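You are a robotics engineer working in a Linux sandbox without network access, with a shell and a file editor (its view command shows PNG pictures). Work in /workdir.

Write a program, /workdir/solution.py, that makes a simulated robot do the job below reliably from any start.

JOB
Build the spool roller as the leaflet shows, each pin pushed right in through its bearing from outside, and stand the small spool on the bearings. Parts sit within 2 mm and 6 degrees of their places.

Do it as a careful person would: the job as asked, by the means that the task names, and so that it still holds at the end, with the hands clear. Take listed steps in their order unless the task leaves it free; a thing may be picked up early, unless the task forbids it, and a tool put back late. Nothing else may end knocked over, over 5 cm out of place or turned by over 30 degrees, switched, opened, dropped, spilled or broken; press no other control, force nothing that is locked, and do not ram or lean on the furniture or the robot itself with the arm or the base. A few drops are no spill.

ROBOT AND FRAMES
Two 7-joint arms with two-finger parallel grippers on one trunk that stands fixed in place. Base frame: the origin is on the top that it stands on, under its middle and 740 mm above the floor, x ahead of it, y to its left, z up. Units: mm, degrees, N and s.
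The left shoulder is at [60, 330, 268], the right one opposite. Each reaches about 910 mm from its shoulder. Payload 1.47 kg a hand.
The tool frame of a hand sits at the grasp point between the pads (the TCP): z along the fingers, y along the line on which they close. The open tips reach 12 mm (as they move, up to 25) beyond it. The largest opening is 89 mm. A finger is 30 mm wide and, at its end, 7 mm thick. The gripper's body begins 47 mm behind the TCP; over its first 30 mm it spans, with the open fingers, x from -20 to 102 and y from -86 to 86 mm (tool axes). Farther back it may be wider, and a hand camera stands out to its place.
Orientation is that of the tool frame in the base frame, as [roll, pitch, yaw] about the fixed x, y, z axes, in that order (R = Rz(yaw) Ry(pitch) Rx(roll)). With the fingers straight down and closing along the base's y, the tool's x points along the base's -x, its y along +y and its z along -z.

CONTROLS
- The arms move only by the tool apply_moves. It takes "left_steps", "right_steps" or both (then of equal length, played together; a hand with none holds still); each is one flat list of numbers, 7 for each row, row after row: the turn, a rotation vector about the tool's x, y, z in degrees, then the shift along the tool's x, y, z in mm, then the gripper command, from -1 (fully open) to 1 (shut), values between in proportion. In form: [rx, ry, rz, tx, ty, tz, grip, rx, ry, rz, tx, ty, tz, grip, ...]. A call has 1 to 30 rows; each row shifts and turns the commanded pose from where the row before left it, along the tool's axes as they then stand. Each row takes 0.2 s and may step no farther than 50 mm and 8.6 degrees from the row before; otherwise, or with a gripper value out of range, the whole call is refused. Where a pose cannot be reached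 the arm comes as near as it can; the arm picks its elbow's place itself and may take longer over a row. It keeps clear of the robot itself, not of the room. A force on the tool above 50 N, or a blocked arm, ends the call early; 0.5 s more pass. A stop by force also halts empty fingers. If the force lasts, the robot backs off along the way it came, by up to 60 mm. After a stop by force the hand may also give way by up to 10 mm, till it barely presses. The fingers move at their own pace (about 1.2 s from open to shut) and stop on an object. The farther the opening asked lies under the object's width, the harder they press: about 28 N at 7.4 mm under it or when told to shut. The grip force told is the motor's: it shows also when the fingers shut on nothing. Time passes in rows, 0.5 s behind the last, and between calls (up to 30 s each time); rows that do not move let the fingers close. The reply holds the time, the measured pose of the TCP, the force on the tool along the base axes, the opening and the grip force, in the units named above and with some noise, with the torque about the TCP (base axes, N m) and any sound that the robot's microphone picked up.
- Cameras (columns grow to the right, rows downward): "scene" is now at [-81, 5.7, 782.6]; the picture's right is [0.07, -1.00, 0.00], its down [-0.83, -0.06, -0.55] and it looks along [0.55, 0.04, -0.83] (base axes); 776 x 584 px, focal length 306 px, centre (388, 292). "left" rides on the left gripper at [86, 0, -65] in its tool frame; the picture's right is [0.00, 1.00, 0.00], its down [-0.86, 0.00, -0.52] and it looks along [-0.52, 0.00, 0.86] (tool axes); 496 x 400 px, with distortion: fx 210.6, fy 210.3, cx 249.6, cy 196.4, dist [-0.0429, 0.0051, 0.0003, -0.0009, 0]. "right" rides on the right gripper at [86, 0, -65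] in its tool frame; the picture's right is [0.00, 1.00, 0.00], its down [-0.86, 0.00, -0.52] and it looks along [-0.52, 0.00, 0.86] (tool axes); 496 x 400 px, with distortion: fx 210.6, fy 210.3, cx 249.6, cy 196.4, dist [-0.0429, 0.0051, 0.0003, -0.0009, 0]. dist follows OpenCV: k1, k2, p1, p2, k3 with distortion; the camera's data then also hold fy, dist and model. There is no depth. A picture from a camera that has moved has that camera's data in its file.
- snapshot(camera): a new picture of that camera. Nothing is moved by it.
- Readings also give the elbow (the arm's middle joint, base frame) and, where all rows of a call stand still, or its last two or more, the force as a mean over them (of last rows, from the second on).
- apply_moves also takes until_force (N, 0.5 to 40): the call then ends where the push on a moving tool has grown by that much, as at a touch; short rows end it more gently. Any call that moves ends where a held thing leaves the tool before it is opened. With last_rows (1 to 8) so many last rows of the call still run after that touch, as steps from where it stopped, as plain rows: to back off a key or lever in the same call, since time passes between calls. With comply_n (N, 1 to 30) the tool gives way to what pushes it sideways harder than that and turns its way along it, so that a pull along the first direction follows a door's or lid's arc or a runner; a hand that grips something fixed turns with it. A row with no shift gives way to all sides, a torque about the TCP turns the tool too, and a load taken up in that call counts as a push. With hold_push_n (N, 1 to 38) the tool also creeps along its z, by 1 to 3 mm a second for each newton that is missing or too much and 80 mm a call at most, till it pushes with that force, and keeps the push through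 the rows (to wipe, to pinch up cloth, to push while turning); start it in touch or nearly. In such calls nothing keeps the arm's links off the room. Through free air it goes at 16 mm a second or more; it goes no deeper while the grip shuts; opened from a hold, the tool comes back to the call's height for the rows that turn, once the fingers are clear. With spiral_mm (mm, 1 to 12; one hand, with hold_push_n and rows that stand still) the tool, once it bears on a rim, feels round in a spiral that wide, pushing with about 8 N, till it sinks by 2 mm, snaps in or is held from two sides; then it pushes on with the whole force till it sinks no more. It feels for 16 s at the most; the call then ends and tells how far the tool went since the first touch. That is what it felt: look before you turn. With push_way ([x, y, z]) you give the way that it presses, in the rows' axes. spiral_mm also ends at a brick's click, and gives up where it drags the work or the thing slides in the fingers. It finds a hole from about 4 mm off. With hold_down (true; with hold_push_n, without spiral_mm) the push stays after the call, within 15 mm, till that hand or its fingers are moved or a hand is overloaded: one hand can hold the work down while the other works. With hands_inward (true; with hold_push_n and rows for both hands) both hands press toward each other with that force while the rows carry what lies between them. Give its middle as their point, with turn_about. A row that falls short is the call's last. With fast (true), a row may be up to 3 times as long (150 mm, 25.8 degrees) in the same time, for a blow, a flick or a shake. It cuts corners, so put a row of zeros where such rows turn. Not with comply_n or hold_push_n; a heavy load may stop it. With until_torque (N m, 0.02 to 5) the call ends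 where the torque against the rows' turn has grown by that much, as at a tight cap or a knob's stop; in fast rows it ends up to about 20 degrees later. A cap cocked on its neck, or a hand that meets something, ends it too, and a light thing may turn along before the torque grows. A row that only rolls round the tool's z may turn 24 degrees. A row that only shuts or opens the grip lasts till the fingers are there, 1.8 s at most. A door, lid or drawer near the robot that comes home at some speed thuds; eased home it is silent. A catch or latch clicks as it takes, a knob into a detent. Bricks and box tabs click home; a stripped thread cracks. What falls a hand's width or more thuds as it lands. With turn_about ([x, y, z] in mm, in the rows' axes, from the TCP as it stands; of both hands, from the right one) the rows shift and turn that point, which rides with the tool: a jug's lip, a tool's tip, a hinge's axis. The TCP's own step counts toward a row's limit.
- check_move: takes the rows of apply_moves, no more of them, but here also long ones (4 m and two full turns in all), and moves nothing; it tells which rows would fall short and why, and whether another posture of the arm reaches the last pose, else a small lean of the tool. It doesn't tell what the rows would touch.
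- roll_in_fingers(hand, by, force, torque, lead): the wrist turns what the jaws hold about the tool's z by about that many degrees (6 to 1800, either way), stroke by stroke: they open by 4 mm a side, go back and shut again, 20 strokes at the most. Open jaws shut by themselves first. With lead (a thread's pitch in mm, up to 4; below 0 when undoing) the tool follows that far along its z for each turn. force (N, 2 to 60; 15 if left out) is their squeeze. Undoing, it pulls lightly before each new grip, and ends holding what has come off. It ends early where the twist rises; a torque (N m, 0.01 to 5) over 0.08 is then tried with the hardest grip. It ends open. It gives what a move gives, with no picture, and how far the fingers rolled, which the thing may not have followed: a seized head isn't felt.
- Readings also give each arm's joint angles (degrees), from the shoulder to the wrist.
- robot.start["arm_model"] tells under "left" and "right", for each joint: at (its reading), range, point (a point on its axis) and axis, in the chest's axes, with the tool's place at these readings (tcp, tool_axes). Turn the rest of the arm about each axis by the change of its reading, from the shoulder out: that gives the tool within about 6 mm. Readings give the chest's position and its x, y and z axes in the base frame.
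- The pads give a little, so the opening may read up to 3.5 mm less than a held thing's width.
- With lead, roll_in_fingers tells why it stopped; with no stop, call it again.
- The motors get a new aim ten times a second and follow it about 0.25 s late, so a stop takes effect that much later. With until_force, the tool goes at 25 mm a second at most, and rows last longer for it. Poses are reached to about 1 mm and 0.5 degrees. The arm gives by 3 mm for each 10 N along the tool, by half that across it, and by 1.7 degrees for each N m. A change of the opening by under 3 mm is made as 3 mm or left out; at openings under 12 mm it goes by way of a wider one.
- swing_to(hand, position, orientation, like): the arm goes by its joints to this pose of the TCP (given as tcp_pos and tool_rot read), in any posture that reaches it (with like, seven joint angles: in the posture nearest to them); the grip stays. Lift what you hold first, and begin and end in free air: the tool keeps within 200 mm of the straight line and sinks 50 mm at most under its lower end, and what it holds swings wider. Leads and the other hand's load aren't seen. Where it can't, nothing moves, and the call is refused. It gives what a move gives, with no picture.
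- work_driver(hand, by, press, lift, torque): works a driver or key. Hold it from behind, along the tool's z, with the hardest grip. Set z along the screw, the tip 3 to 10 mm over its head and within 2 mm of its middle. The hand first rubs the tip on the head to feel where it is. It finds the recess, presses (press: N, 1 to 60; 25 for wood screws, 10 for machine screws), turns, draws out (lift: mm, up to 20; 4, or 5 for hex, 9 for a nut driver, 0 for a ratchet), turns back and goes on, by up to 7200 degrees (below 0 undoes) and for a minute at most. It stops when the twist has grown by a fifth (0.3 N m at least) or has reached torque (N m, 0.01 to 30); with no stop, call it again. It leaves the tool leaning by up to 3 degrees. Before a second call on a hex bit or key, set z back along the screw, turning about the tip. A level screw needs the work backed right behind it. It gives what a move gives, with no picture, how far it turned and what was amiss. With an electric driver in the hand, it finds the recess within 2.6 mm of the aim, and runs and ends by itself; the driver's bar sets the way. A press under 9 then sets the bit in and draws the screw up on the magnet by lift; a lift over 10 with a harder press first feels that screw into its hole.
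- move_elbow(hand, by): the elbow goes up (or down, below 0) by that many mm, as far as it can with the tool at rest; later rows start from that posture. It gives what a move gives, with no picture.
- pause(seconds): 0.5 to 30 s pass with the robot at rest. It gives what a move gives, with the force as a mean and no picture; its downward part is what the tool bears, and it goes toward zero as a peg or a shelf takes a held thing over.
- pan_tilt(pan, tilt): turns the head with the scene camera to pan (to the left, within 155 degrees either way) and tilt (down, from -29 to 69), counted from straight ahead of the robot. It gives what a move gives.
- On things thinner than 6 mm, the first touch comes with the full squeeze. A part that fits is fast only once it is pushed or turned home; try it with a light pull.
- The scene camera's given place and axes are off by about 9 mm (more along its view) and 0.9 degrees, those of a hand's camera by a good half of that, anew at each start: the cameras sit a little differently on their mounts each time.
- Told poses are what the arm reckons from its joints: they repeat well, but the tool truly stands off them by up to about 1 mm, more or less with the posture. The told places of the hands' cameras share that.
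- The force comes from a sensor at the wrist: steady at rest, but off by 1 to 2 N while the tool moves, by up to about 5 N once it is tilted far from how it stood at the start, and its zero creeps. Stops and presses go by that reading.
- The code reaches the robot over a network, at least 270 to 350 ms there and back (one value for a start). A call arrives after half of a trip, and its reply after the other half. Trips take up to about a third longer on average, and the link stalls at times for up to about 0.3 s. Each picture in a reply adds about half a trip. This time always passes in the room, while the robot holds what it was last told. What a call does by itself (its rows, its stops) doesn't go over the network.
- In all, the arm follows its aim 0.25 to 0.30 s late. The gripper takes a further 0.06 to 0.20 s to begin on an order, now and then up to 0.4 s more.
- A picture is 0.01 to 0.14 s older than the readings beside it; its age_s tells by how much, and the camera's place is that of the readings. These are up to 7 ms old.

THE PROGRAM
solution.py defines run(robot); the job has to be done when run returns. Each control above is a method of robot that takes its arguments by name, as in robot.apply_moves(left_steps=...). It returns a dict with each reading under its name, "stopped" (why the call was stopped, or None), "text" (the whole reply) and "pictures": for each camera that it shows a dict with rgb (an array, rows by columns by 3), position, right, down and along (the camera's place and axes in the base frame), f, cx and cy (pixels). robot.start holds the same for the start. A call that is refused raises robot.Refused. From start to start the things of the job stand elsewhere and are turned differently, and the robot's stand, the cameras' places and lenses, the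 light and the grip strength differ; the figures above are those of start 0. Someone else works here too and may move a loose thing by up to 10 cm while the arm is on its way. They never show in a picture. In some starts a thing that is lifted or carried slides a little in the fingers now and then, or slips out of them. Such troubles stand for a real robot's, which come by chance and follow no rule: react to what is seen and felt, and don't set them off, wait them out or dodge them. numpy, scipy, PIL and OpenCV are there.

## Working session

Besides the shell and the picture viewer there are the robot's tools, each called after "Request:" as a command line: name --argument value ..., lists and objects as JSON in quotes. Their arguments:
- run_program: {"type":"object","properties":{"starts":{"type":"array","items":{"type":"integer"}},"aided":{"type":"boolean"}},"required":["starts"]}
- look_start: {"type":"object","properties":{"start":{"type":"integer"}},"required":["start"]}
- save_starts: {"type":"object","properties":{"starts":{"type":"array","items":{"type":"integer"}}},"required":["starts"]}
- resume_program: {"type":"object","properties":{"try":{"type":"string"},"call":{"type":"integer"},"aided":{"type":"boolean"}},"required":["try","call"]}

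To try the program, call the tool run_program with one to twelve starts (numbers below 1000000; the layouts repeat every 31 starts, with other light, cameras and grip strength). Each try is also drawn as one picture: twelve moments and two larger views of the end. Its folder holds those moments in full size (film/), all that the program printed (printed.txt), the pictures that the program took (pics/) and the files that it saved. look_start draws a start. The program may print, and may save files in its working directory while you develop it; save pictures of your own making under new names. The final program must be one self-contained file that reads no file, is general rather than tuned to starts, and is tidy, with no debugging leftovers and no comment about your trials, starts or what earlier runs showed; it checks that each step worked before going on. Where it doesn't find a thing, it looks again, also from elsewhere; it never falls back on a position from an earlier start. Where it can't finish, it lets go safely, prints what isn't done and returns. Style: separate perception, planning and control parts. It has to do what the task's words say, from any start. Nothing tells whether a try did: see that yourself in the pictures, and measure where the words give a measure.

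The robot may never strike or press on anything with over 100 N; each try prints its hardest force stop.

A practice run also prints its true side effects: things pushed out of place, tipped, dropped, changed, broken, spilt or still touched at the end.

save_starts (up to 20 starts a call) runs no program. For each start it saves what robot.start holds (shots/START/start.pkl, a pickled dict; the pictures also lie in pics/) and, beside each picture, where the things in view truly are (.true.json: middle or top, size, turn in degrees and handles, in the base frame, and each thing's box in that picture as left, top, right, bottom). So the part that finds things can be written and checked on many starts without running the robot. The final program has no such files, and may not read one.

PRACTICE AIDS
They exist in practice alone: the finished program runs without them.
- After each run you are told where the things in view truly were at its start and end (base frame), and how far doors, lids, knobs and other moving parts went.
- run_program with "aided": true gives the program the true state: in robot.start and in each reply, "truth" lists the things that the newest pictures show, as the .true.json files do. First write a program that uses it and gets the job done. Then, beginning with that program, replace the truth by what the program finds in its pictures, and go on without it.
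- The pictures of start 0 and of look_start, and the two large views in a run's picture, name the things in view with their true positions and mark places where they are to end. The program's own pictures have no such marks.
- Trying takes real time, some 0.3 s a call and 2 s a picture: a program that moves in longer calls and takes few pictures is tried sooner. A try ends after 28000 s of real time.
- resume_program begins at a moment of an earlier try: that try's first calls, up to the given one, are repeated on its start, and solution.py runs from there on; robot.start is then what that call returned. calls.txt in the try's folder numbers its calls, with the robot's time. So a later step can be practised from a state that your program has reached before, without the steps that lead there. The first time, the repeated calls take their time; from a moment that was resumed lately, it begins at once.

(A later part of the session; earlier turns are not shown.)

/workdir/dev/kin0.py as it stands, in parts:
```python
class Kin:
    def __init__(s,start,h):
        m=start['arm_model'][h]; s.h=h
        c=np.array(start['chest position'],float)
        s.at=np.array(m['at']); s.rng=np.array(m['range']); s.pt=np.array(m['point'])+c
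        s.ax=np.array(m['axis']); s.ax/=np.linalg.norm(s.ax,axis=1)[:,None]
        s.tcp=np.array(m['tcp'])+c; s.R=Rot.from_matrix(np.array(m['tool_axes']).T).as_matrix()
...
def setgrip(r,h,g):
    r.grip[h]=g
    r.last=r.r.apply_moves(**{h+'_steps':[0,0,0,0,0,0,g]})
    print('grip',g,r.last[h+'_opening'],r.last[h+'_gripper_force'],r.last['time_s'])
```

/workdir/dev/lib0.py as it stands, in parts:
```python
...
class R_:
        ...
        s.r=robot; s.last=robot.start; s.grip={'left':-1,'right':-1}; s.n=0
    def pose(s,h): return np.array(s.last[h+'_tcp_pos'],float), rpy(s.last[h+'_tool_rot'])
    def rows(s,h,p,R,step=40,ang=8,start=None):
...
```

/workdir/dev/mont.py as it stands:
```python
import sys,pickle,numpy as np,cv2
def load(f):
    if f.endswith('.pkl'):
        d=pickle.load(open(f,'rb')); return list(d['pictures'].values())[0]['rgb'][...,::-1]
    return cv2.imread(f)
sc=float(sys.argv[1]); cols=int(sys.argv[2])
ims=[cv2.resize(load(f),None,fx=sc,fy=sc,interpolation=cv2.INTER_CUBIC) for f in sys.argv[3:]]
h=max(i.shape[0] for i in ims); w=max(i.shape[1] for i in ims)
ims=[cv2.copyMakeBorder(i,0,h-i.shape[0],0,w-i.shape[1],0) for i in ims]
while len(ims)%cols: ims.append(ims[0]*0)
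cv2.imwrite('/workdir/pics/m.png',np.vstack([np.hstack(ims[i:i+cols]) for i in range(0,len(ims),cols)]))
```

Request:
run_program --starts '[21]' --aided true

```text
start 21: the program ran to its end; ended at 118 s after 89 calls; force stops 0; side effects: none; picture: runs/005_start21/film.png
truly, at the start (base frame, mm): roller base middle [513.0, -58.0, 22.0], turned 69.0 degrees; skate bearing middle [399.0, -402.0, 21.0], turned 92.0 degrees; axle pin middle [494.0, -399.0, 11.0], turned 92.0 degrees; skate bearing middle [397.0, -346.0, 21.0], turned 92.0 degrees; axle pin middle [492.0, -343.0, 11.0], turned 92.0 degrees; skate bearing middle [395.0, -290.0, 21.0], turned 92.0 degrees; axle pin middle [480.0, -287.0, 11.0], turned 92.0 degrees; skate bearing middle [393.0, -234.0, 21.0], turned 92.0 degrees; axle pin middle [478.0, -231.0, 11.0], turned 92.0 degrees; small spool middle [462.0, 244.0, 76.0], turned 111.0 degrees; leaflet middle [194.0, -47.0, 133.0], turned 96.0 degrees; roller parts tray middle [446.0, -317.0, 9.0], turned 92.0 degrees; small spool tray middle [462.0, 244.0, 8.0], turned 111.0 degrees
truly, at the end (base frame, mm): roller base middle [513.0, -58.0, 22.0], turned 69.0 degrees; skate bearing middle [399.0, -402.0, 21.0], turned 92.0 degrees; axle pin middle [494.0, -399.0, 11.0], turned 92.0 degrees; skate bearing middle [397.0, -346.0, 21.0], turned 92.0 degrees; axle pin middle [492.0, -343.0, 11.0], turned 92.0 degrees; skate bearing middle [395.0, -290.0, 21.0], turned 92.0 degrees; axle pin middle [480.0, -287.0, 11.0], turned 92.0 degrees; skate bearing middle [393.0, -234.0, 21.0], turned 92.0 degrees; axle pin middle [478.0, -231.0, 11.0], turned 92.0 degrees; small spool middle [462.0, 244.0, 76.0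], turned 111.0 degrees; small spool tray middle [462.0, 244.0, 8.0], turned 111.0 degrees; roller parts tray middle [446.0, -317.0, 9.0], turned 92.0 degrees; leaflet middle [194.0, -47.0, 133.0], turned 96.0 degrees
1.9, 107.4, 22.4, 84.8, 41.0] [0.2, 0.3, -0.1] 73.1
go left [278.5  83.  207.2] err [-0.3  0.3  0.3] [-0.1 -0.1 -0. ] None [] [28.5, -3.5, 6.3, 125.3, 19.0, 87.3, 28.8] [0.0, 0.2, -0.2] 75.1
go left [513. -58. 272.] err [ 0.9 -0.8 -0.9] [ 0.4 -0.1 -0.1] None [] [37.4, 25.2, 4.4, 76.4, -2.1, 78.9, 41.9] [-0.2, 0.2, -0.7] 78.0
swing left [462. 244. 276.] err [ 0.1  0.5 -0.7] [-0.2 -0.   0.1] None [ 12. -13.   0. 122.   0.  70. -57.] [11.7, -12.6, 0.2, 122.4, 0.1, 70.4, -57.1] 81.0
go left [479.9 197.3 176. ] err [ 0.4 -0.3  0.6] [-0.   0.  -0.1] None [] [14.0, -1.9, 3.5, 128.0, 0.1, 54.0, -51.4] [-0.2, 0.0, -0.1] 82.5
go left [462. 244. 276.] err [-0.6 -0.1  0.5] [ 0.1  0.2 -0.1] None [] [11.6, -13.0, 0.4, 122.7, 0.2, 70.2, -57.0] [0.2, 0.4, 0.2] 84.4
swing left [462. 244. 276.] err [-0.3 -0.1  0.3] [ 0. -0. -0.] None [ 12. -13.   0. 122.   0.  70. -12.] [11.4, -12.8, 0.6, 122.5, 0.2, 70.3, -12.1] 86.3
go left [507.7 223.7 176. ] err [0.1 0.1 0.1] [ 0.  -0.2  0.2] None [] [11.8, 1.7, 1.6, 123.9, 0.0, 54.6, -10.8] [0.1, 0.0, 0.1] 87.7
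go left [462. 244. 276.] err [-1.1  0.1 -0.8] [ 0.1  0.3 -0.3] None [] [11.1, -13.2, 0.9, 123.2, 0.2, 69.8, -11.8] [-0.2, 0.4, -0.4] 89.6
swing left [462. 244. 276.] err [ 0.2 -0.3  0.1] [ 0.1  0.2 -0.1] None [ 12. -13.   0. 122.   0.  70.  33.] [11.0, -12.8, 1.0, 122.5, 0.1, 70.2, 33.1] 91.6
go left [508.7 261.9 176. ] err [-0.2  0.3 -0.1] [-0.3 -0.4  0.1] None [] [9.2, 0.5, -0.8, 125.2, 0.6, 54.5, 29.0] [0.1, 0.2, 0.1] 93.0
go left [462. 244. 276.] err [-0.9 -0.8 -0.6] [ 0.1  0.3 -0. ] None [] [10.8, -13.1, 1.4, 122.9, 0.1, 69.9, 33.1] [-0.6, 0.3, -0.5] 95.0
swing left [462. 244. 276.] err [ 0.3  0.4 -0.1] [ 0.1  0.2 -0.3] None [ 12. -13.   0. 123.   0.  70. 123.] [10.4, -12.6, 1.5, 122.3, 0.2, 70.4, 123.0] 97.8
go left [444.1 290.7 176. ] err [-0.4 -0.2  0.3] [-0.1 -0.5  0.2] None [] [7.5, -12.5, -1.8, 139.3, 0.0, 53.0, 116.6] [-0.6, 0.3, -0.3] 99.3
go left [462. 244. 276.] err [ 0.8 -1.4 -0.8] [-0.   0.2  0.1] None [] [9.5, -12.5, 2.6, 122.3, 0.4, 70.2, 122.8] [0.1, 0.2, -0.2] 101.2
swing left [600.  60. 150.] err [ 0.8 -0.9 -0.3] [ 0.1 -0.1  0. ] None [27. 30.  0. 90. -0. 61. 27.] [26.1, 30.0, 0.7, 89.0, -0.4, 61.0, 26.9] 104.1
go left [620.  80.  60.] err [-0.1  0.6  1.1] [-0.  -0.1 -0.2] None [] [23.8, 38.4, 0.3, 91.0, -0.2, 50.7, 24.3] [-0.2, 0.3, 0.3] 105.6
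grip -1 88.7 0.1 106.7
grip -0.5 66.8 0.1 108.6
grip 0 44.9 0.1 110.7
grip 0.5 21.9 0.0 112.6
grip 0.66 14.8 0.1 114.3
grip 0.84 8.0 0.0 116.1
grip 1 0.0 22.4 117.8
```

```bash
cd /workdir/runs/005_start21; python3 ../../dev/mont.py 1.1 3 snap_l0.pkl snap_l1.pkl snap_l2.pkl snap_s0.pkl snap_s1.pkl snap_s2.pkl; cp /workdir/pics/m.png /workdir/pics/m1.png; python3 ../../dev/mont.py 1.1 3 snap_b{6,9,12,15}.pkl snap_g{4,6}.pkl
```

```text
(no output)
```

View /workdir/pics/m1.png

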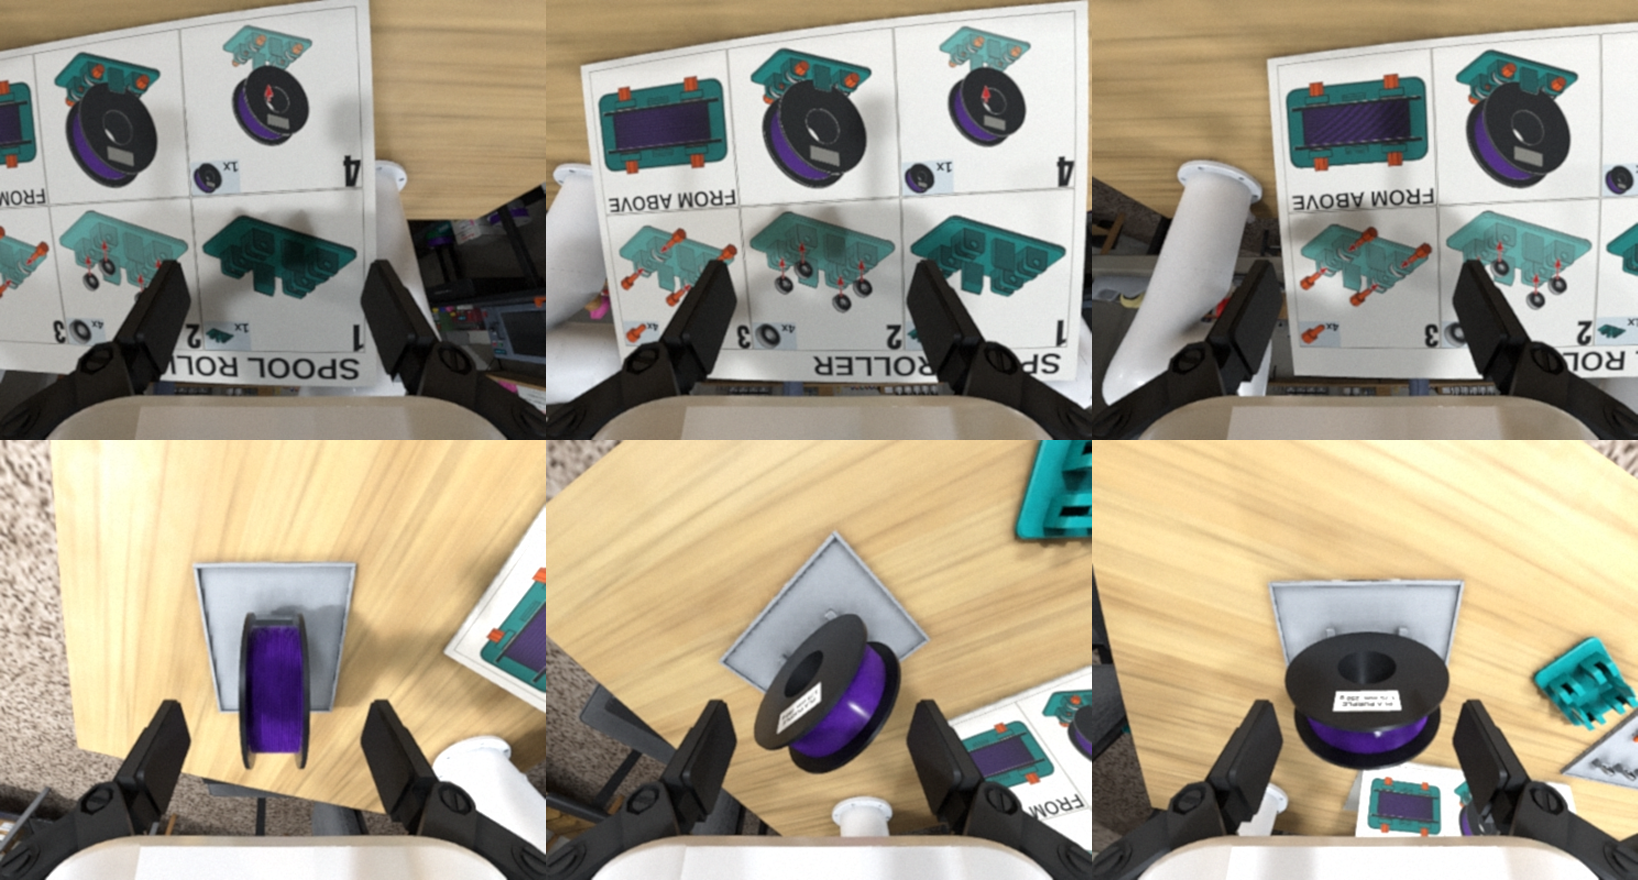

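View /workdir/pics/m.png

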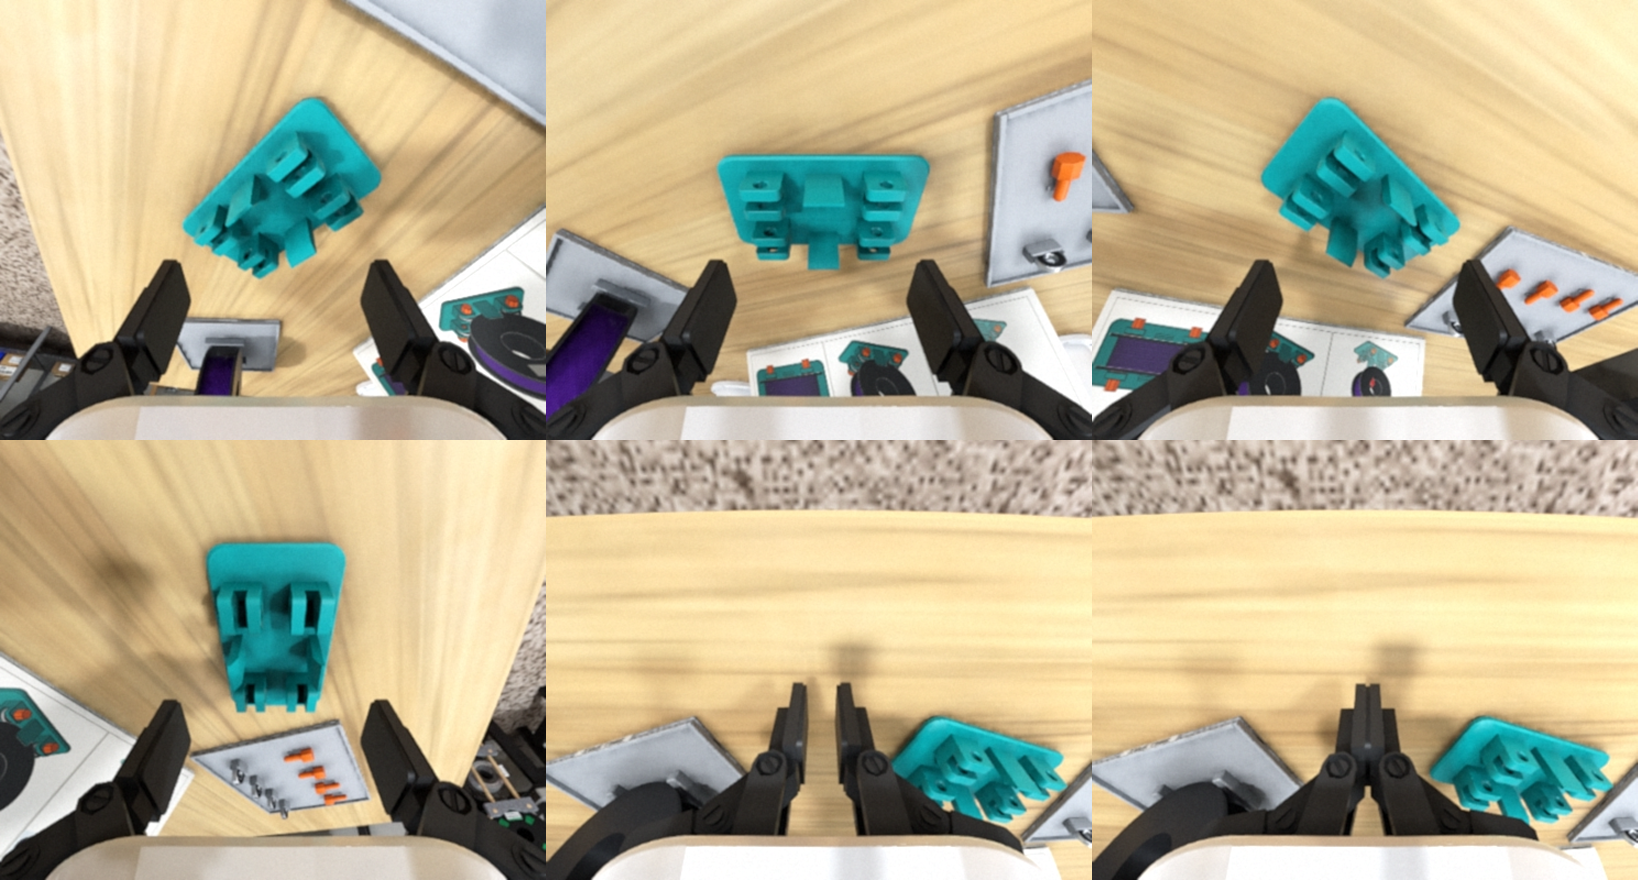

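```bash
cd /workdir; cat > dev/crop.py <<'E'
import sys,pickle,numpy as np,cv2
def load(f):
    if f.endswith('.pkl'):
        d=pickle.load(open(f,'rb')); return list(d['pictures'].values())[0]['rgb'][...,::-1]
    return cv2.imread(f)
sc=float(sys.argv[1]); cols=int(sys.argv[2]); ims=[]
for a in sys.argv[3:]:
    f,b=a.split(':'); p=b.split(','); x0,y0,x1,y1=map(int,p[:4])
    im=load(f)[y0:y1,x0:x1]
    if 'g' in p: im=(255*(im/255.)**.6).astype(np.uint8)
    im=cv2.resize(im,None,fx=sc,fy=sc,interpolation=cv2.INTER_CUBIC)
    if 'r' in p: im=im[::-1,::-1]
    ims.append(im)
h=max(i.shape[0] for i in ims); w=max(i.shape[1] for i in ims)
ims=[cv2.copyMakeBorder(i,0,h-i.shape[0],0,w-i.shape[1],0) for i in ims]
while len(ims)%cols: ims.append(ims[0]*0)
cv2.imwrite('/workdir/pics/m.png',np.vstack([np.hstack(ims[i:i+cols]) for i in range(0,len(ims),cols)]))
E
A=runs/004_start2; B=runs/005_start21; python3 dev/crop.py 3.3 2 $A/snap_b2.pkl:125,130,370,300,g,r $A/snap_b4.pkl:130,100,370,300,g,r $A/snap_b3.pkl:130,110,370,290,g,r $B/snap_l1.pkl:30,30,275,220,r
```

```text
(no output)
```

View /workdir/pics/m.png

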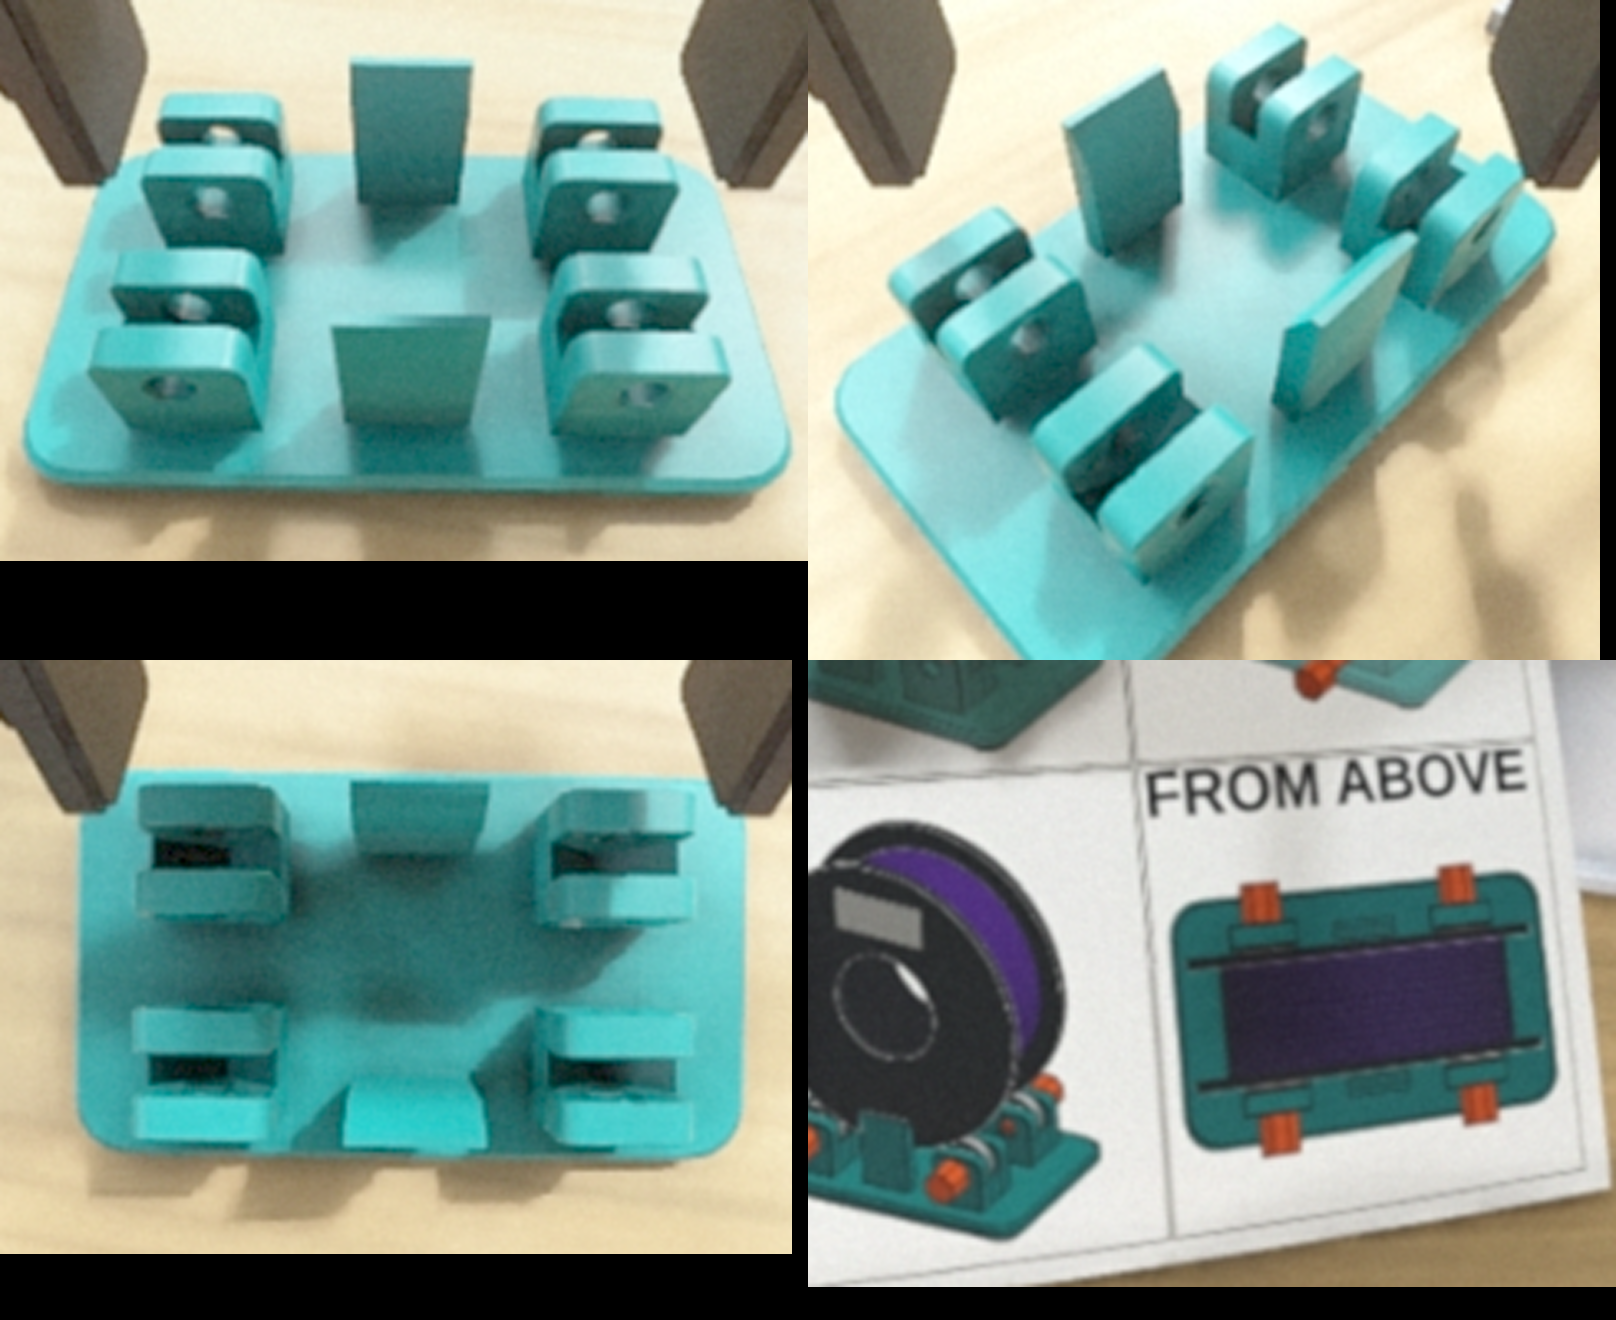

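```bash
cd /workdir; cat > dev/fit0.py <<'E'
import numpy as np, cv2, pickle
from scipy.spatial.transform import Rotation as Rot
from scipy.ndimage import map_coordinates
np.set_printoptions(precision=2,suppress=True,linewidth=170)
def frame(p=(0,0,0),R=None):
    T=np.eye(4);T[:3,3]=p
    if R is not None:T[:3,:3]=R
    return T
def twist(v): return frame(v[:3],Rot.from_rotvec(v[3:],degrees=True).as_matrix())
def ap(T,P): return P@T[:3,:3].T+T[:3,3]
inv=np.linalg.inv
class Shape:
    def __init__(s): s.n=[];s.d=[];s.first=[];s.e=[];s.tag=[]
    def loft(s,A,B,tag=0,skip=''):
        A=np.array(A,float);B=np.array(B,float);k=len(A);c=(A.mean(0)+B.mean(0))/2
        def out(n,p):
            n=n/np.linalg.norm(n,axis=-1,keepdims=True); return n*np.sign(((p-c)*n).sum(-1,keepdims=True))
        nx=lambda X:np.roll(X,-1,0)
        ns=out(np.cross(nx(B)-A,B-nx(A)),(A+B)/2)
        na=out(np.cross(A-A.mean(0),nx(A)-A.mean(0)).sum(0),A[0]);nb=out(np.cross(B-B.mean(0),nx(B)-B.mean(0)).sum(0),B[0])
        s.first.append(len(s.n)); s.n+=[na,nb,*ns]; s.d+=[na@A[0],nb@B[0],*(ns*A).sum(1)]
        for i in range(k):
            if 'a' not in skip: s.e.append([A[i],nx(A)[i],na,ns[i]]);s.tag.append(tag)
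            if 'b' not in skip: s.e.append([B[i],nx(B)[i],nb,ns[i]]);s.tag.append(tag)
            if 's' not in skip: s.e.append([A[i],B[i],ns[i-1],ns[i]]);s.tag.append(tag)
    def mark(s,A,n,tag=0):
        A=np.array(A,float)
        for a,b in zip(A,np.roll(A,-1,0)): s.e.append([a,b,np.array(n,float),np.zeros(3)]);s.tag.append(tag)
    def done(s):
        s.n=np.array(s.n);s.d=np.array(s.d);s.e=np.array(s.e);s.tag=np.array(s.tag);return s
    def hides(s,eye,P):
        D=P-eye; den=D@s.n.T; num=s.d-0.12-s.n@eye
        t=num/np.where(np.abs(den)<1e-9,1e-9,den)
        t0=np.maximum.reduceat(np.where(den<0,t,-1e9),s.first,axis=1);t1=np.minimum.reduceat(np.where(den>=0,t,1e9),s.first,axis=1)
        return ((t0<t1)&(t0<1)&(t1>0)).any(1)
    def samples(s,eye,step):
        a,b,n0,n1=s.e.transpose(1,0,2)
        f0=((eye-a)*n0).sum(1)>0;f1=((eye-a)*n1).sum(1)>0
        sil=f0!=f1
        use=np.flatnonzero(sil|(f0&f1&((n0*n1).sum(1)<.8)))
        cnt=np.maximum(1,np.round(np.linalg.norm(b-a,axis=1)[use]/step)).astype(int)
        idx=np.repeat(use,cnt);t=np.concatenate([(np.arange(c)+.5)/c for c in cnt])
        P=a[idx]+t[:,None]*(b-a)[idx]
        o=n0[idx]+n1[idx]
        ok=~s.hides(eye,P+0.25*o)
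        return idx[ok],t[ok],sil[idx][ok]
    def pts(s,idx,t): return s.e[idx,0]+t[:,None]*(s.e[idx,1]-s.e[idx,0])
def ring(poly,ax,c):
    poly=np.array(poly,float); return np.insert(poly,ax,c,axis=1)
def arc(cx,cy,r,a0,a1,n): 
    a=np.radians(np.linspace(a0,a1,n)); return list(zip(cx+r*np.cos(a),cy+r*np.sin(a)))
def circ(cx,cy,r,n=24,ph=0): return arc(cx,cy,r,ph,ph+360-360/n,n)
class View:
    def __init__(s,f,h=None):
        d=pickle.load(open(f,'rb')); s.d=d; h=h or list(d['pictures'])[0]; p=d['pictures'][h]; s.p=p; s.h=h
        s.rgb=p['rgb']; s.T=frame(p['position'],Rot.from_matrix(np.array([p['right'],p['down'],p['along']]).T).as_matrix())
        s.f=np.array([p['f'],p.get('fy',p['f'])]);s.c=np.array([p['cx'],p['cy']]);s.k=p.get('dist',np.zeros(5))
        s.img=cv2.GaussianBlur(s.rgb.astype(np.float32),(0,0),.6)
        if h!='scene':
            s.tool=frame(d[h+'_tcp_pos'],Rot.from_euler('xyz',d[h+'_tool_rot'],degrees=True).as_matrix()); s.open=d[h+'_opening']
    def proj(s,P):
        x=P[:,0]/P[:,2];y=P[:,1]/P[:,2];r=x*x+y*y;k=s.k
        g=1+r*(k[0]+r*(k[1]+r*k[4]))
        return np.c_[x*g+2*k[2]*x*y+k[3]*(r+2*x*x),y*g+k[2]*(r+2*y*y)+2*k[3]*x*y]*s.f+s.c+OFF
    def search(s,uv,nr,reach,lo=4):
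        st=.5;o=np.arange(-reach-1,reach+1.01,st)
        X=(uv[:,None]+o[None,:,None]*nr[:,None]).astype(np.float32)
        tg=np.c_[-nr[:,1],nr[:,0]].astype(np.float32)
        pr=sum(cv2.remap(s.img,X+w*tg[:,None],None,cv2.INTER_CUBIC,borderMode=cv2.BORDER_REPLICATE) for w in (-1,0,1))/3
        g=np.linalg.norm(pr[:,2:]-pr[:,:-2],axis=2);o=o[1:-1]
        pk=(g[:,1:-1]>=g[:,2:])&(g[:,1:-1]>g[:,:-2])
        sc=np.where(pk,np.sqrt(g[:,1:-1])*np.exp(-.5*(o[1:-1]/reach)**2*2),0);j=sc.argmax(1)+1;i=np.arange(len(j))
        a,b,c=g[i,j-1],g[i,j],g[i,j+1]
        return o[j]+st*.5*(a-c)/np.minimum(a-2*b+c,-1e-6),np.where(sc.max(1)>0,b,0)
OFF=-0.5
def draw(v,shape,Tc,sc=3,box=None,others=()):
    im=cv2.resize(v.rgb[...,::-1],None,fx=sc,fy=sc,interpolation=cv2.INTER_CUBIC)
    for shape,Tc in [(shape,Tc),*others]:
        idx,t,sil=shape.samples(inv(Tc)[:3,3],1.0);uv=v.proj(ap(Tc,shape.pts(idx,t)))
        for p,s_ in zip((uv+.5)*sc-.5,sil): cv2.circle(im,tuple(int(x) for x in p*16),12,(0,0,255) if s_ else (255,0,255),-1,cv2.LINE_AA,4)
    if box is None:
        lo=np.maximum(uv.min(0)-8,0);hi=uv.max(0)+8;box=[*lo,*hi]
    x0,y0,x1,y1=[int(b*sc) for b in box]
    return im[y0:y1,x0:x1]
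def mont(ims,cols,f='/workdir/pics/m.png'):
    h=max(i.shape[0] for i in ims); w=max(i.shape[1] for i in ims)
    ims=[cv2.copyMakeBorder(i,0,h-i.shape[0],0,w-i.shape[1],0) for i in ims]
    while len(ims)%cols: ims.append(ims[0]*0)
    cv2.imwrite(f,np.vstack([np.hstack(ims[i:i+cols]) for i in range(0,len(ims),cols)]))
def bundle(build,x0,sig,views,place,reaches,step=2.,maskf=None,verbose=True):
    """build(x)->shape ; place(x,i)->object in camera i"""
    names=list(x0);x=dict(x0);free=[n for n in names if sig.get(n,0)>0]
    for reach in reaches:
        sh=build(x);obs=[]
        for i,v in enumerate(views):
            Tc=place(x,i);s_=sh[i] if isinstance(sh,list) else sh
            idx,t,sil=s_.samples(inv(Tc)[:3,3],step)
            uv=v.proj(ap(Tc,s_.pts(idx,t)));d=v.proj(ap(Tc,s_.pts(idx,t+.01)))-uv
            nr=np.c_[d[:,1],-d[:,0]]/np.maximum(np.linalg.norm(d,axis=1),1e-9)[:,None]
            ok=(uv>4).all(1)&(uv<np.array(v.rgb.shape[1::-1])-5).all(1)
            if maskf: ok&=maskf(v,uv)
            idx,t,uv,nr=idx[ok],t[ok],uv[ok],nr[ok]
            o,g=v.search(uv,nr,reach);ok=g>4
            obs.append((idx[ok],t[ok],(uv+o[:,None]*nr)[ok],nr[ok],np.minimum(g[ok]/20,1)))
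        def res(x,sh):
            return np.concatenate([((v.proj(ap(place(x,i),(sh[i] if isinstance(sh,list) else sh).pts(o[0],o[1])))-o[2])*o[3]).sum(1) for i,(v,o) in enumerate(zip(views,obs))])
        r=res(x,sh);J=[]
        for n in free:
            y=dict(x);y[n]+=.01;J.append((res(y,sh if n[0]=='_' else build(y))-r)/.01)
        J=np.array(J).T;w0=np.concatenate([o[4] for o in obs]);dx=np.zeros(len(free))
        pr=np.array([1/sig[n]**2 for n in free]);off=np.array([x[n]-x0[n] for n in free])
        c=max(.35,reach/4)
        for it in range(10):
            e=r+J@dx;w=w0/(1+(e/c)**2)**1.5
            H=J.T@(J*w[:,None])+np.diag(pr)*.5
            dx=-np.linalg.solve(H,J.T@(w*r)+pr*off*.5)
        for n,d in zip(free,dx):x[n]+=d
        if verbose: print(reach,len(r),'med',np.median(np.abs(e)).round(3),'inl',(np.abs(e)<.7).mean().round(2))
    return x
def base_shape(x):
    S=Shape();L,W,r=x['L'],x['W'],x['r']
    def rr(L,W,r): return arc(L-r,W-r,r,0,90,7)+arc(r-L,W-r,r,90,180,7)+arc(r-L,r-W,r,180,270,7)+arc(L-r,r-W,r,270,360,7)
    S.loft(ring(rr(L,W,r),2,x['z0']),ring(rr(L,W,r),2,x['t']),skip='s')
    for su in (-1,1):
      for sv in (-1,1):
        m=np.array([su,sv,1])
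        prof=[(x['u0'],x['t']),(x['u1'],x['t'])]+arc(x['u1']-x['r1'],x['h']-x['r1'],x['r1'],0,90,5)+arc(x['u0']+x['r0'],x['h']-x['r0'],x['r0'],90,180,7)
        S.loft(ring(prof,1,x['v0'])*m,ring(prof,1,x['v1'])*m,1)
        S.loft(ring(prof,1,x['v2'])*m,ring(prof,1,x['v3'])*m,1)
        pf=[(x['u0'],x['t']),(x['u1'],x['t']),(x['u1'],x['hw']),(x['u0'],x['hw'])]
        S.loft(ring(pf,1,x['v1']-.5)*m,ring(pf,1,x['v2']+.5)*m,1,skip='ab')
        S.mark(ring(circ(x['hu'],x['hz'],x['hr3'],12),1,x['v3'])*m,[0,sv,0],2)
        S.mark(ring(circ(x['hu'],x['hz'],x['hr0'],12),1,x['v0'])*m,[0,-sv,0],2)
      pf=[(x['tv0'],x['t']),(x['tv1'],x['t']),(x['tv1'],x['th']),(x['tv2'],x['th']),(x['tv0'],x['th0'])]
      S.loft(ring(pf,0,-x['tu'])*[1,su,1],ring(pf,0,x['tu'])*[1,su,1],3)
    return S.done()
BASE=dict(L=75,W=43,r=10,z0=0,t=5,u0=29,u1=57,h=29,r0=8,r1=3,v0=10,v1=17.5,v2=26,v3=33.5,hw=16,hu=43,hz=20,hr3=5,hr0=4.3,tv0=25,tv1=31,tv2=30,th=44,th0=36,tu=13)
def V6(x,k): return np.array([x[f'_{k}{j}'] for j in range(6)])
def put6(x,sig,k,val,s):
    for j in range(6): x[f'_{k}{j}']=val[j];sig[f'_{k}{j}']=s[j]
def notfinger(v,uv):
    m=cv2.dilate((v.img.max(2)<75)&(np.abs(v.img[...,1]-v.img[...,0])<14) .astype(bool) if 0 else ((v.img.max(2)<95)&(v.img[...,1]-v.img[...,0]<8)).astype(np.uint8),np.ones((7,7),np.uint8))
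    m[:225]=0
    u=np.clip(uv.round().astype(int),0,[495,399]);return m[u[:,1],u[:,0]]==0
E
cat > dev/f1.py <<'E'
exec(open('/workdir/dev/fit0.py').read())
vs=[View(f'/workdir/runs/005_start21/snap_b{i}.pkl') for i in range(16)]
print(inv(vs[0].tool)@vs[0].T, inv(vs[5].tool)@vs[5].T, vs[0].f,vs[0].c,vs[0].k)
x=dict(BASE);sig={}
put6(x,sig,'c',[0]*6,[6,6,6,1,1,1]);put6(x,sig,'b',[513,-58,0,0,0,69],[1,1,.5,0,0,1])
place=lambda x,i: inv(vs[i].T@twist(V6(x,'c')))@twist(V6(x,'b'))
x=bundle(base_shape,x,sig,vs,place,[16,12,10,8,6,4],maskf=notfinger)
print(V6(x,'c'),V6(x,'b'))
for k in BASE: sig[k]=3
for k in ('L','W','z0'): sig[k]=0
for i in range(16): put6(x,sig,f'v{i}_',[0]*6,[.3,.3,.3,.05,.05,.05])
place=lambda x,i: inv(vs[i].T@twist(V6(x,'c'))@twist(V6(x,f'v{i}_')))@twist(V6(x,'b'))
x=bundle(base_shape,x,sig,vs,place,[5,4,3,2,2,1.5],maskf=notfinger)
print(V6(x,'c'),V6(x,'b'));print({k:round(float(x[k]),2) for k in BASE})
print(np.array([V6(x,f'v{i}_') for i in range(16)]))
pickle.dump(x,open('/workdir/dev/x1.pkl','wb'))
mont([draw(vs[i],base_shape(x),place(x,i),3.5) for i in (0,2,7,8)],2)
E
time python3 dev/f1.py
```

```text
Traceback (most recent call last):
  File "/workdir/dev/f1.py", line 2, in <module>
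    vs=[View(f'/workdir/runs/005_start21/snap_b{i}.pkl') for i in range(16)]
        ~~~~^^^^^^^^^^^^^^^^^^^^^^^^^^^^^^^^^^^^^^^^^^^^
  File "<string>", line 60, in __init__
KeyError: 'left_tcp_pos'

real	0m0.472s
user	0m0.521s
sys	0m0.068s
```

View /workdir/pics/m.png

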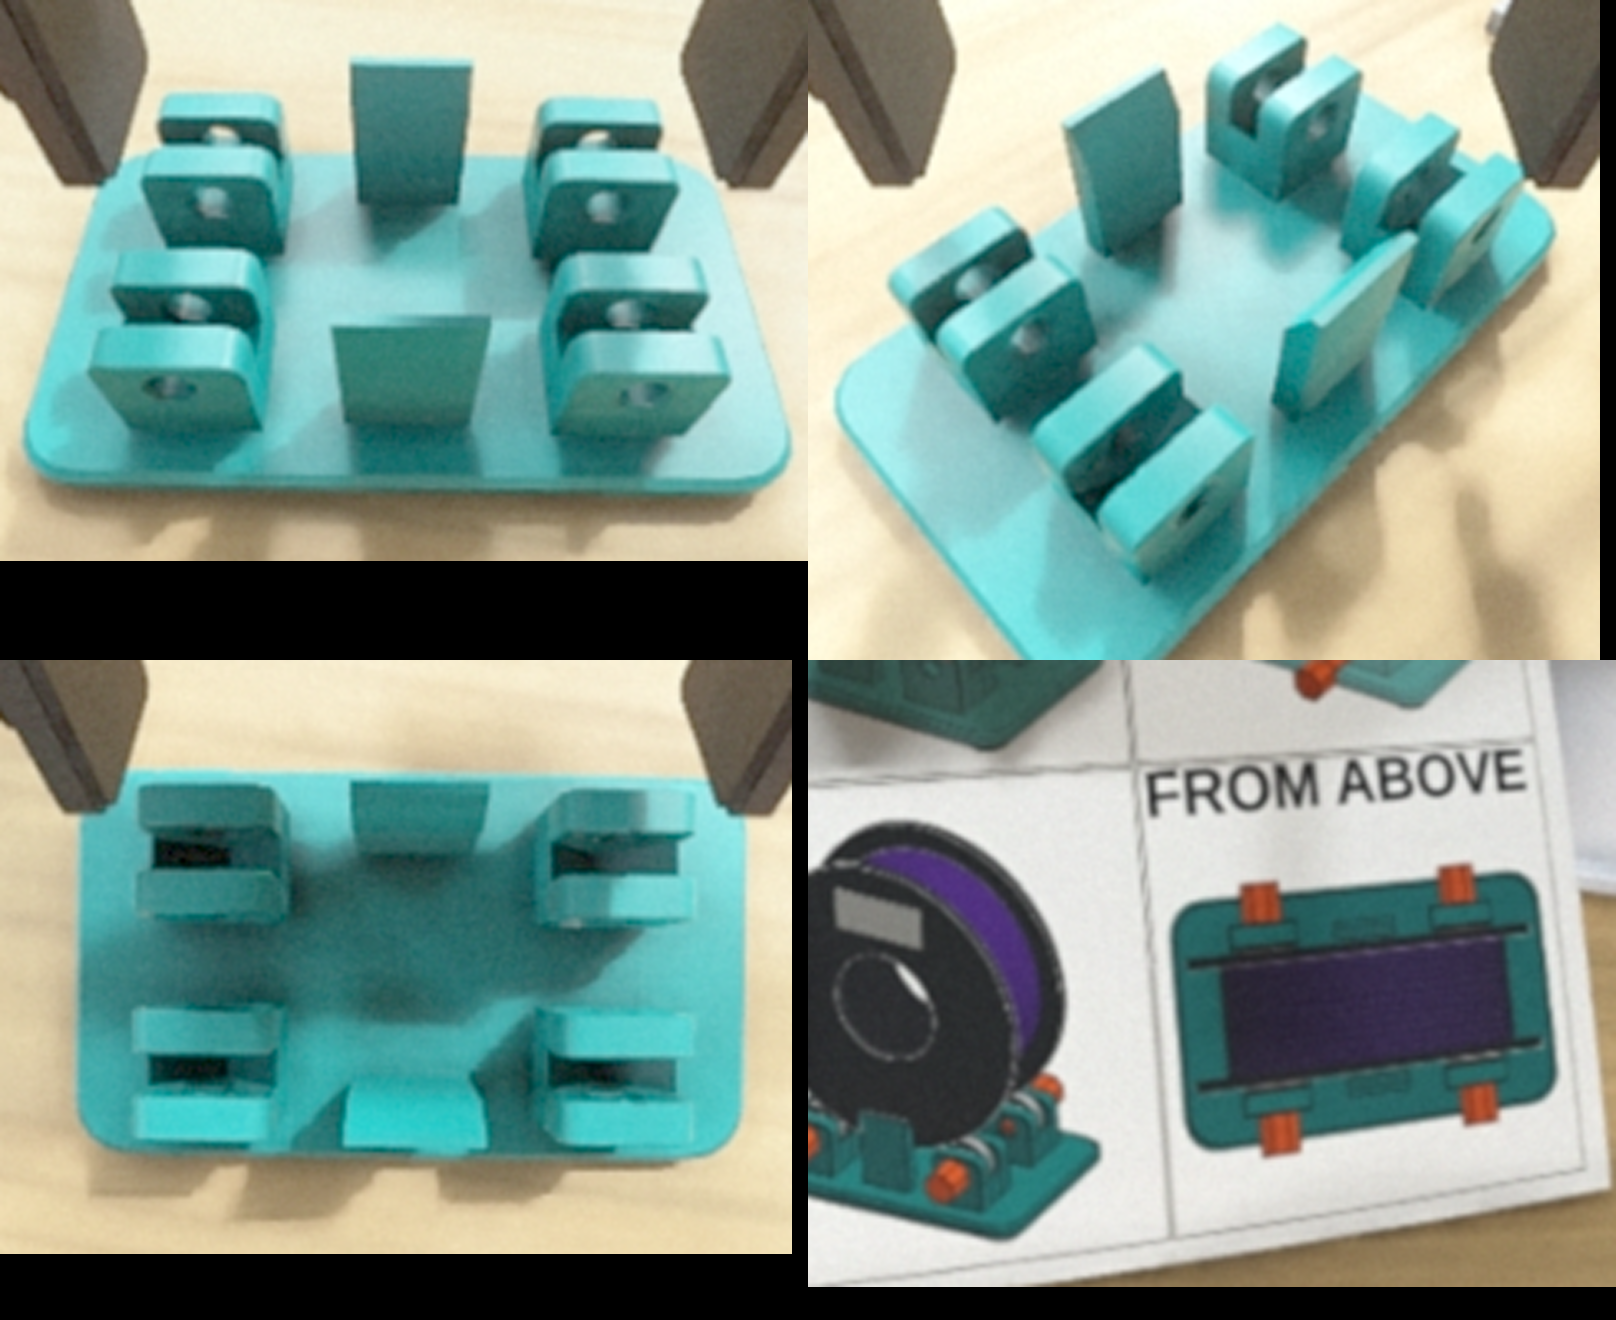

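```bash
cd /workdir; python3 - <<'E'
exec(open('/workdir/dev/fit0.py').read())
np.set_printoptions(precision=4)
d=pickle.load(open('runs/005_start21/snap_b0.pkl','rb'));print({k:v for k,v in d.items() if k!='pictures'})
M=[]
for s in range(31):
  for h in ('left','right'):
    v=View(f'shots/{s}/start.pkl',h);m=inv(v.tool)@v.T;M.append([*m[:3,3],*Rot.from_matrix(m[:3,:3]).as_euler('xyz',degrees=True),*v.f,*v.c,*v.k[:2]])
M=np.array(M);print(M.mean(0),M.std(0));print(m)
E
python3 - <<'E'
s=open('/workdir/dev/fit0.py').read()
s=s.replace("""            s.tool=frame(d[h+'_tcp_pos'],Rot.from_euler('xyz',d[h+'_tool_rot'],degrees=True).as_matrix()); s.open=d[h+'_opening']""","""            s.tool=s.T@inv(MOUNT); s.open=d.get(h+'_opening')""")
s=s.replace("class Shape:","MOUNT=frame([86,0,-65],Rot.from_euler('xyz',[-31.2,0,90],degrees=True).as_matrix())\nclass Shape:")
open('/workdir/dev/fit0.py','w').write(s)
E
time python3 dev/f1.py
```

```text
{'stopped': None, 'text': 'taken', 'taken': '', 'truth': [{'name': 'roller base', 'centre': [513.0, -58.0, 22.0], 'size': [150.0, 86.0, 44.0], 'yaw': 69.0, 'tilt': 0, 'foot_top_z': [0.0, 44.0]}, {'name': 'skate bearing', 'centre': [399.0, -402.0, 21.0], 'size': [22.0, 22.0, 7.0], 'yaw': 92.0, 'tilt': 90, 'foot_top_z': [10.0, 32.0]}, {'name': 'axle pin', 'centre': [494.0, -399.0, 11.0], 'size': [15.0, 15.0, 38.0], 'yaw': 92.0, 'tilt': 90, 'foot_top_z': [4.0, 19.0]}, {'name': 'skate bearing', 'centre': [397.0, -346.0, 21.0], 'size': [22.0, 22.0, 7.0], 'yaw': 92.0, 'tilt': 90, 'foot_top_z': [10.0, 32.0]}, {'name': 'axle pin', 'centre': [492.0, -343.0, 11.0], 'size': [15.0, 15.0, 38.0], 'yaw': 92.0, 'tilt': 90, 'foot_top_z': [4.0, 19.0]}, {'name': 'skate bearing', 'centre': [395.0, -290.0, 21.0], 'size': [22.0, 22.0, 7.0], 'yaw': 92.0, 'tilt':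 90, 'foot_top_z': [10.0, 32.0]}, {'name': 'axle pin', 'centre': [480.0, -287.0, 11.0], 'size': [15.0, 15.0, 38.0], 'yaw': 92.0, 'tilt': 90, 'foot_top_z': [4.0, 19.0]}, {'name': 'skate bearing', 'centre': [393.0, -234.0, 21.0], 'size': [22.0, 22.0, 7.0], 'yaw': 92.0, 'tilt': 90, 'foot_top_z': [10.0, 32.0]}, {'name': 'axle pin', 'centre': [478.0, -231.0, 11.0], 'size': [15.0, 15.0, 38.0], 'yaw': 92.0, 'tilt': 90, 'foot_top_z': [4.0, 19.0]}, {'name': 'small spool', 'centre': [462.0, 244.0, 76.0], 'size': [140.0, 140.0, 46.0], 'yaw': 111.0, 'tilt': 90, 'foot_top_z': [6.0, 146.0]}, {'name': 'roller parts tray', 'centre': [446.0, -317.0, 9.0], 'size': [260.0, 200.0, 19.0], 'yaw': 92.0, 'tilt': 0, 'foot_top_z': [0.0, 19.0]}, {'name': 'leaflet', 'centre': [194.0, -47.0, 133.0], 'size': [420.0, 193.0, 265.0], 'yaw': 96.0, 'tilt': 0, 'foot_top_z': [0.0, 265.0]}, {'name': 'small spool tray', 'centre': [462.0, 244.0, 8.0], 'size': [200.0, 160.0, 15.0], 'yaw': 111.0, 'tilt': 0, 'foot_top_z': [0.0, 15.0]}]}
[ 86.3215   0.0477 -64.7687 -31.1428  -0.013   89.9904 210.6    210.3    249.6    196.4     -0.0429   0.0051] [0.5249 0.4469 0.3342 0.0532 0.0599 0.0564 0.     0.     0.     0.     0.     0.    ]
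[[  0.0007  -0.8558  -0.5174  86.1   ]
 [  1.      -0.0001   0.0015   0.7   ]
 [ -0.0013  -0.5174   0.8558 -65.4   ]
 [  0.       0.       0.       1.    ]]
[[  0.    -0.86  -0.52  86.  ]
 [  1.     0.     0.    -0.  ]
 [ -0.    -0.52   0.86 -65.  ]
 [  0.     0.     0.     1.  ]] [[  0.    -0.86  -0.52  86.  ]
 [  1.     0.     0.     0.  ]
 [ -0.    -0.52   0.86 -65.  ]
 [  0.     0.     0.     1.  ]] [210.6 210.3] [249.6 196.4] [-0.04  0.01  0.   -0.    0.  ]
16 14698 med 1.506 inl 0.29
12 14844 med 1.234 inl 0.33
10 14802 med 1.153 inl 0.34
8 14723 med 1.086 inl 0.36
6 14563 med 1.004 inl 0.38
4 13985 med 0.89 inl 0.42
[-0.45  0.84 -6.36 -0.33 -0.09 -0.42] [513.18 -58.97   2.65   0.     0.    69.61]
5 14276 med 0.391 inl 0.67
4 15502 med 0.293 inl 0.77
3 16237 med 0.283 inl 0.79
2 15824 med 0.269 inl 0.81
2 15851 med 0.267 inl 0.81
1.5 15518 med 0.261 inl 0.83
[-0.26  1.63 -4.41  0.02 -0.16 -0.02] [513.15 -58.97   5.22   0.     0.    69.25]
{'L': 75.0, 'W': 43.0, 'r': 12.27, 'z0': 0.0, 't': 0.65, 'u0': 27.24, 'u1': 52.82, 'h': 27.78, 'r0': 4.09, 'r1': 4.15, 'v0': 8.97, 'v1': 17.03, 'v2': 25.04, 'v3': 32.87, 'hw': 16.71, 'hu': 39.72, 'hz': 21.51, 'hr3': 3.92, 'hr0': 4.02, 'tv0': 24.66, 'tv1': 31.0, 'tv2': 31.06, 'th': 37.92, 'th0': 31.0, 'tu': 11.99}
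[[-0.02 -0.21  0.33  0.   -0.   -0.01]
 [ 0.09  0.15  0.32 -0.   -0.01  0.03]
 [ 0.01 -0.21 -0.3   0.01 -0.    0.02]
 [ 0.1   0.08  0.37 -0.02 -0.01  0.01]
 [ 0.07  0.03 -0.17  0.    0.02  0.  ]
 [ 0.03  0.1   0.32  0.   -0.   -0.  ]
 [ 0.17 -0.14 -0.33  0.01  0.02  0.  ]
 [-0.06 -0.15  0.1   0.   -0.   -0.03]
 [-0.09  0.29  0.23 -0.02  0.01  0.  ]
 [-0.15 -0.14 -0.39  0.01 -0.03 -0.01]
 [-0.   -0.04 -0.22  0.01 -0.01 -0.01]
 [-0.01  0.29  0.09 -0.01  0.01 -0.  ]
 [-0.03  0.   -0.38  0.01 -0.03  0.02]
 [-0.01 -0.06  0.04  0.01  0.03 -0.02]
 [-0.01  0.2   0.15 -0.03 -0.01 -0.01]
 [-0.1  -0.2  -0.15  0.01  0.01  0.  ]]
real	0m6.858s
user	0m11.245s
sys	0m0.191s
```

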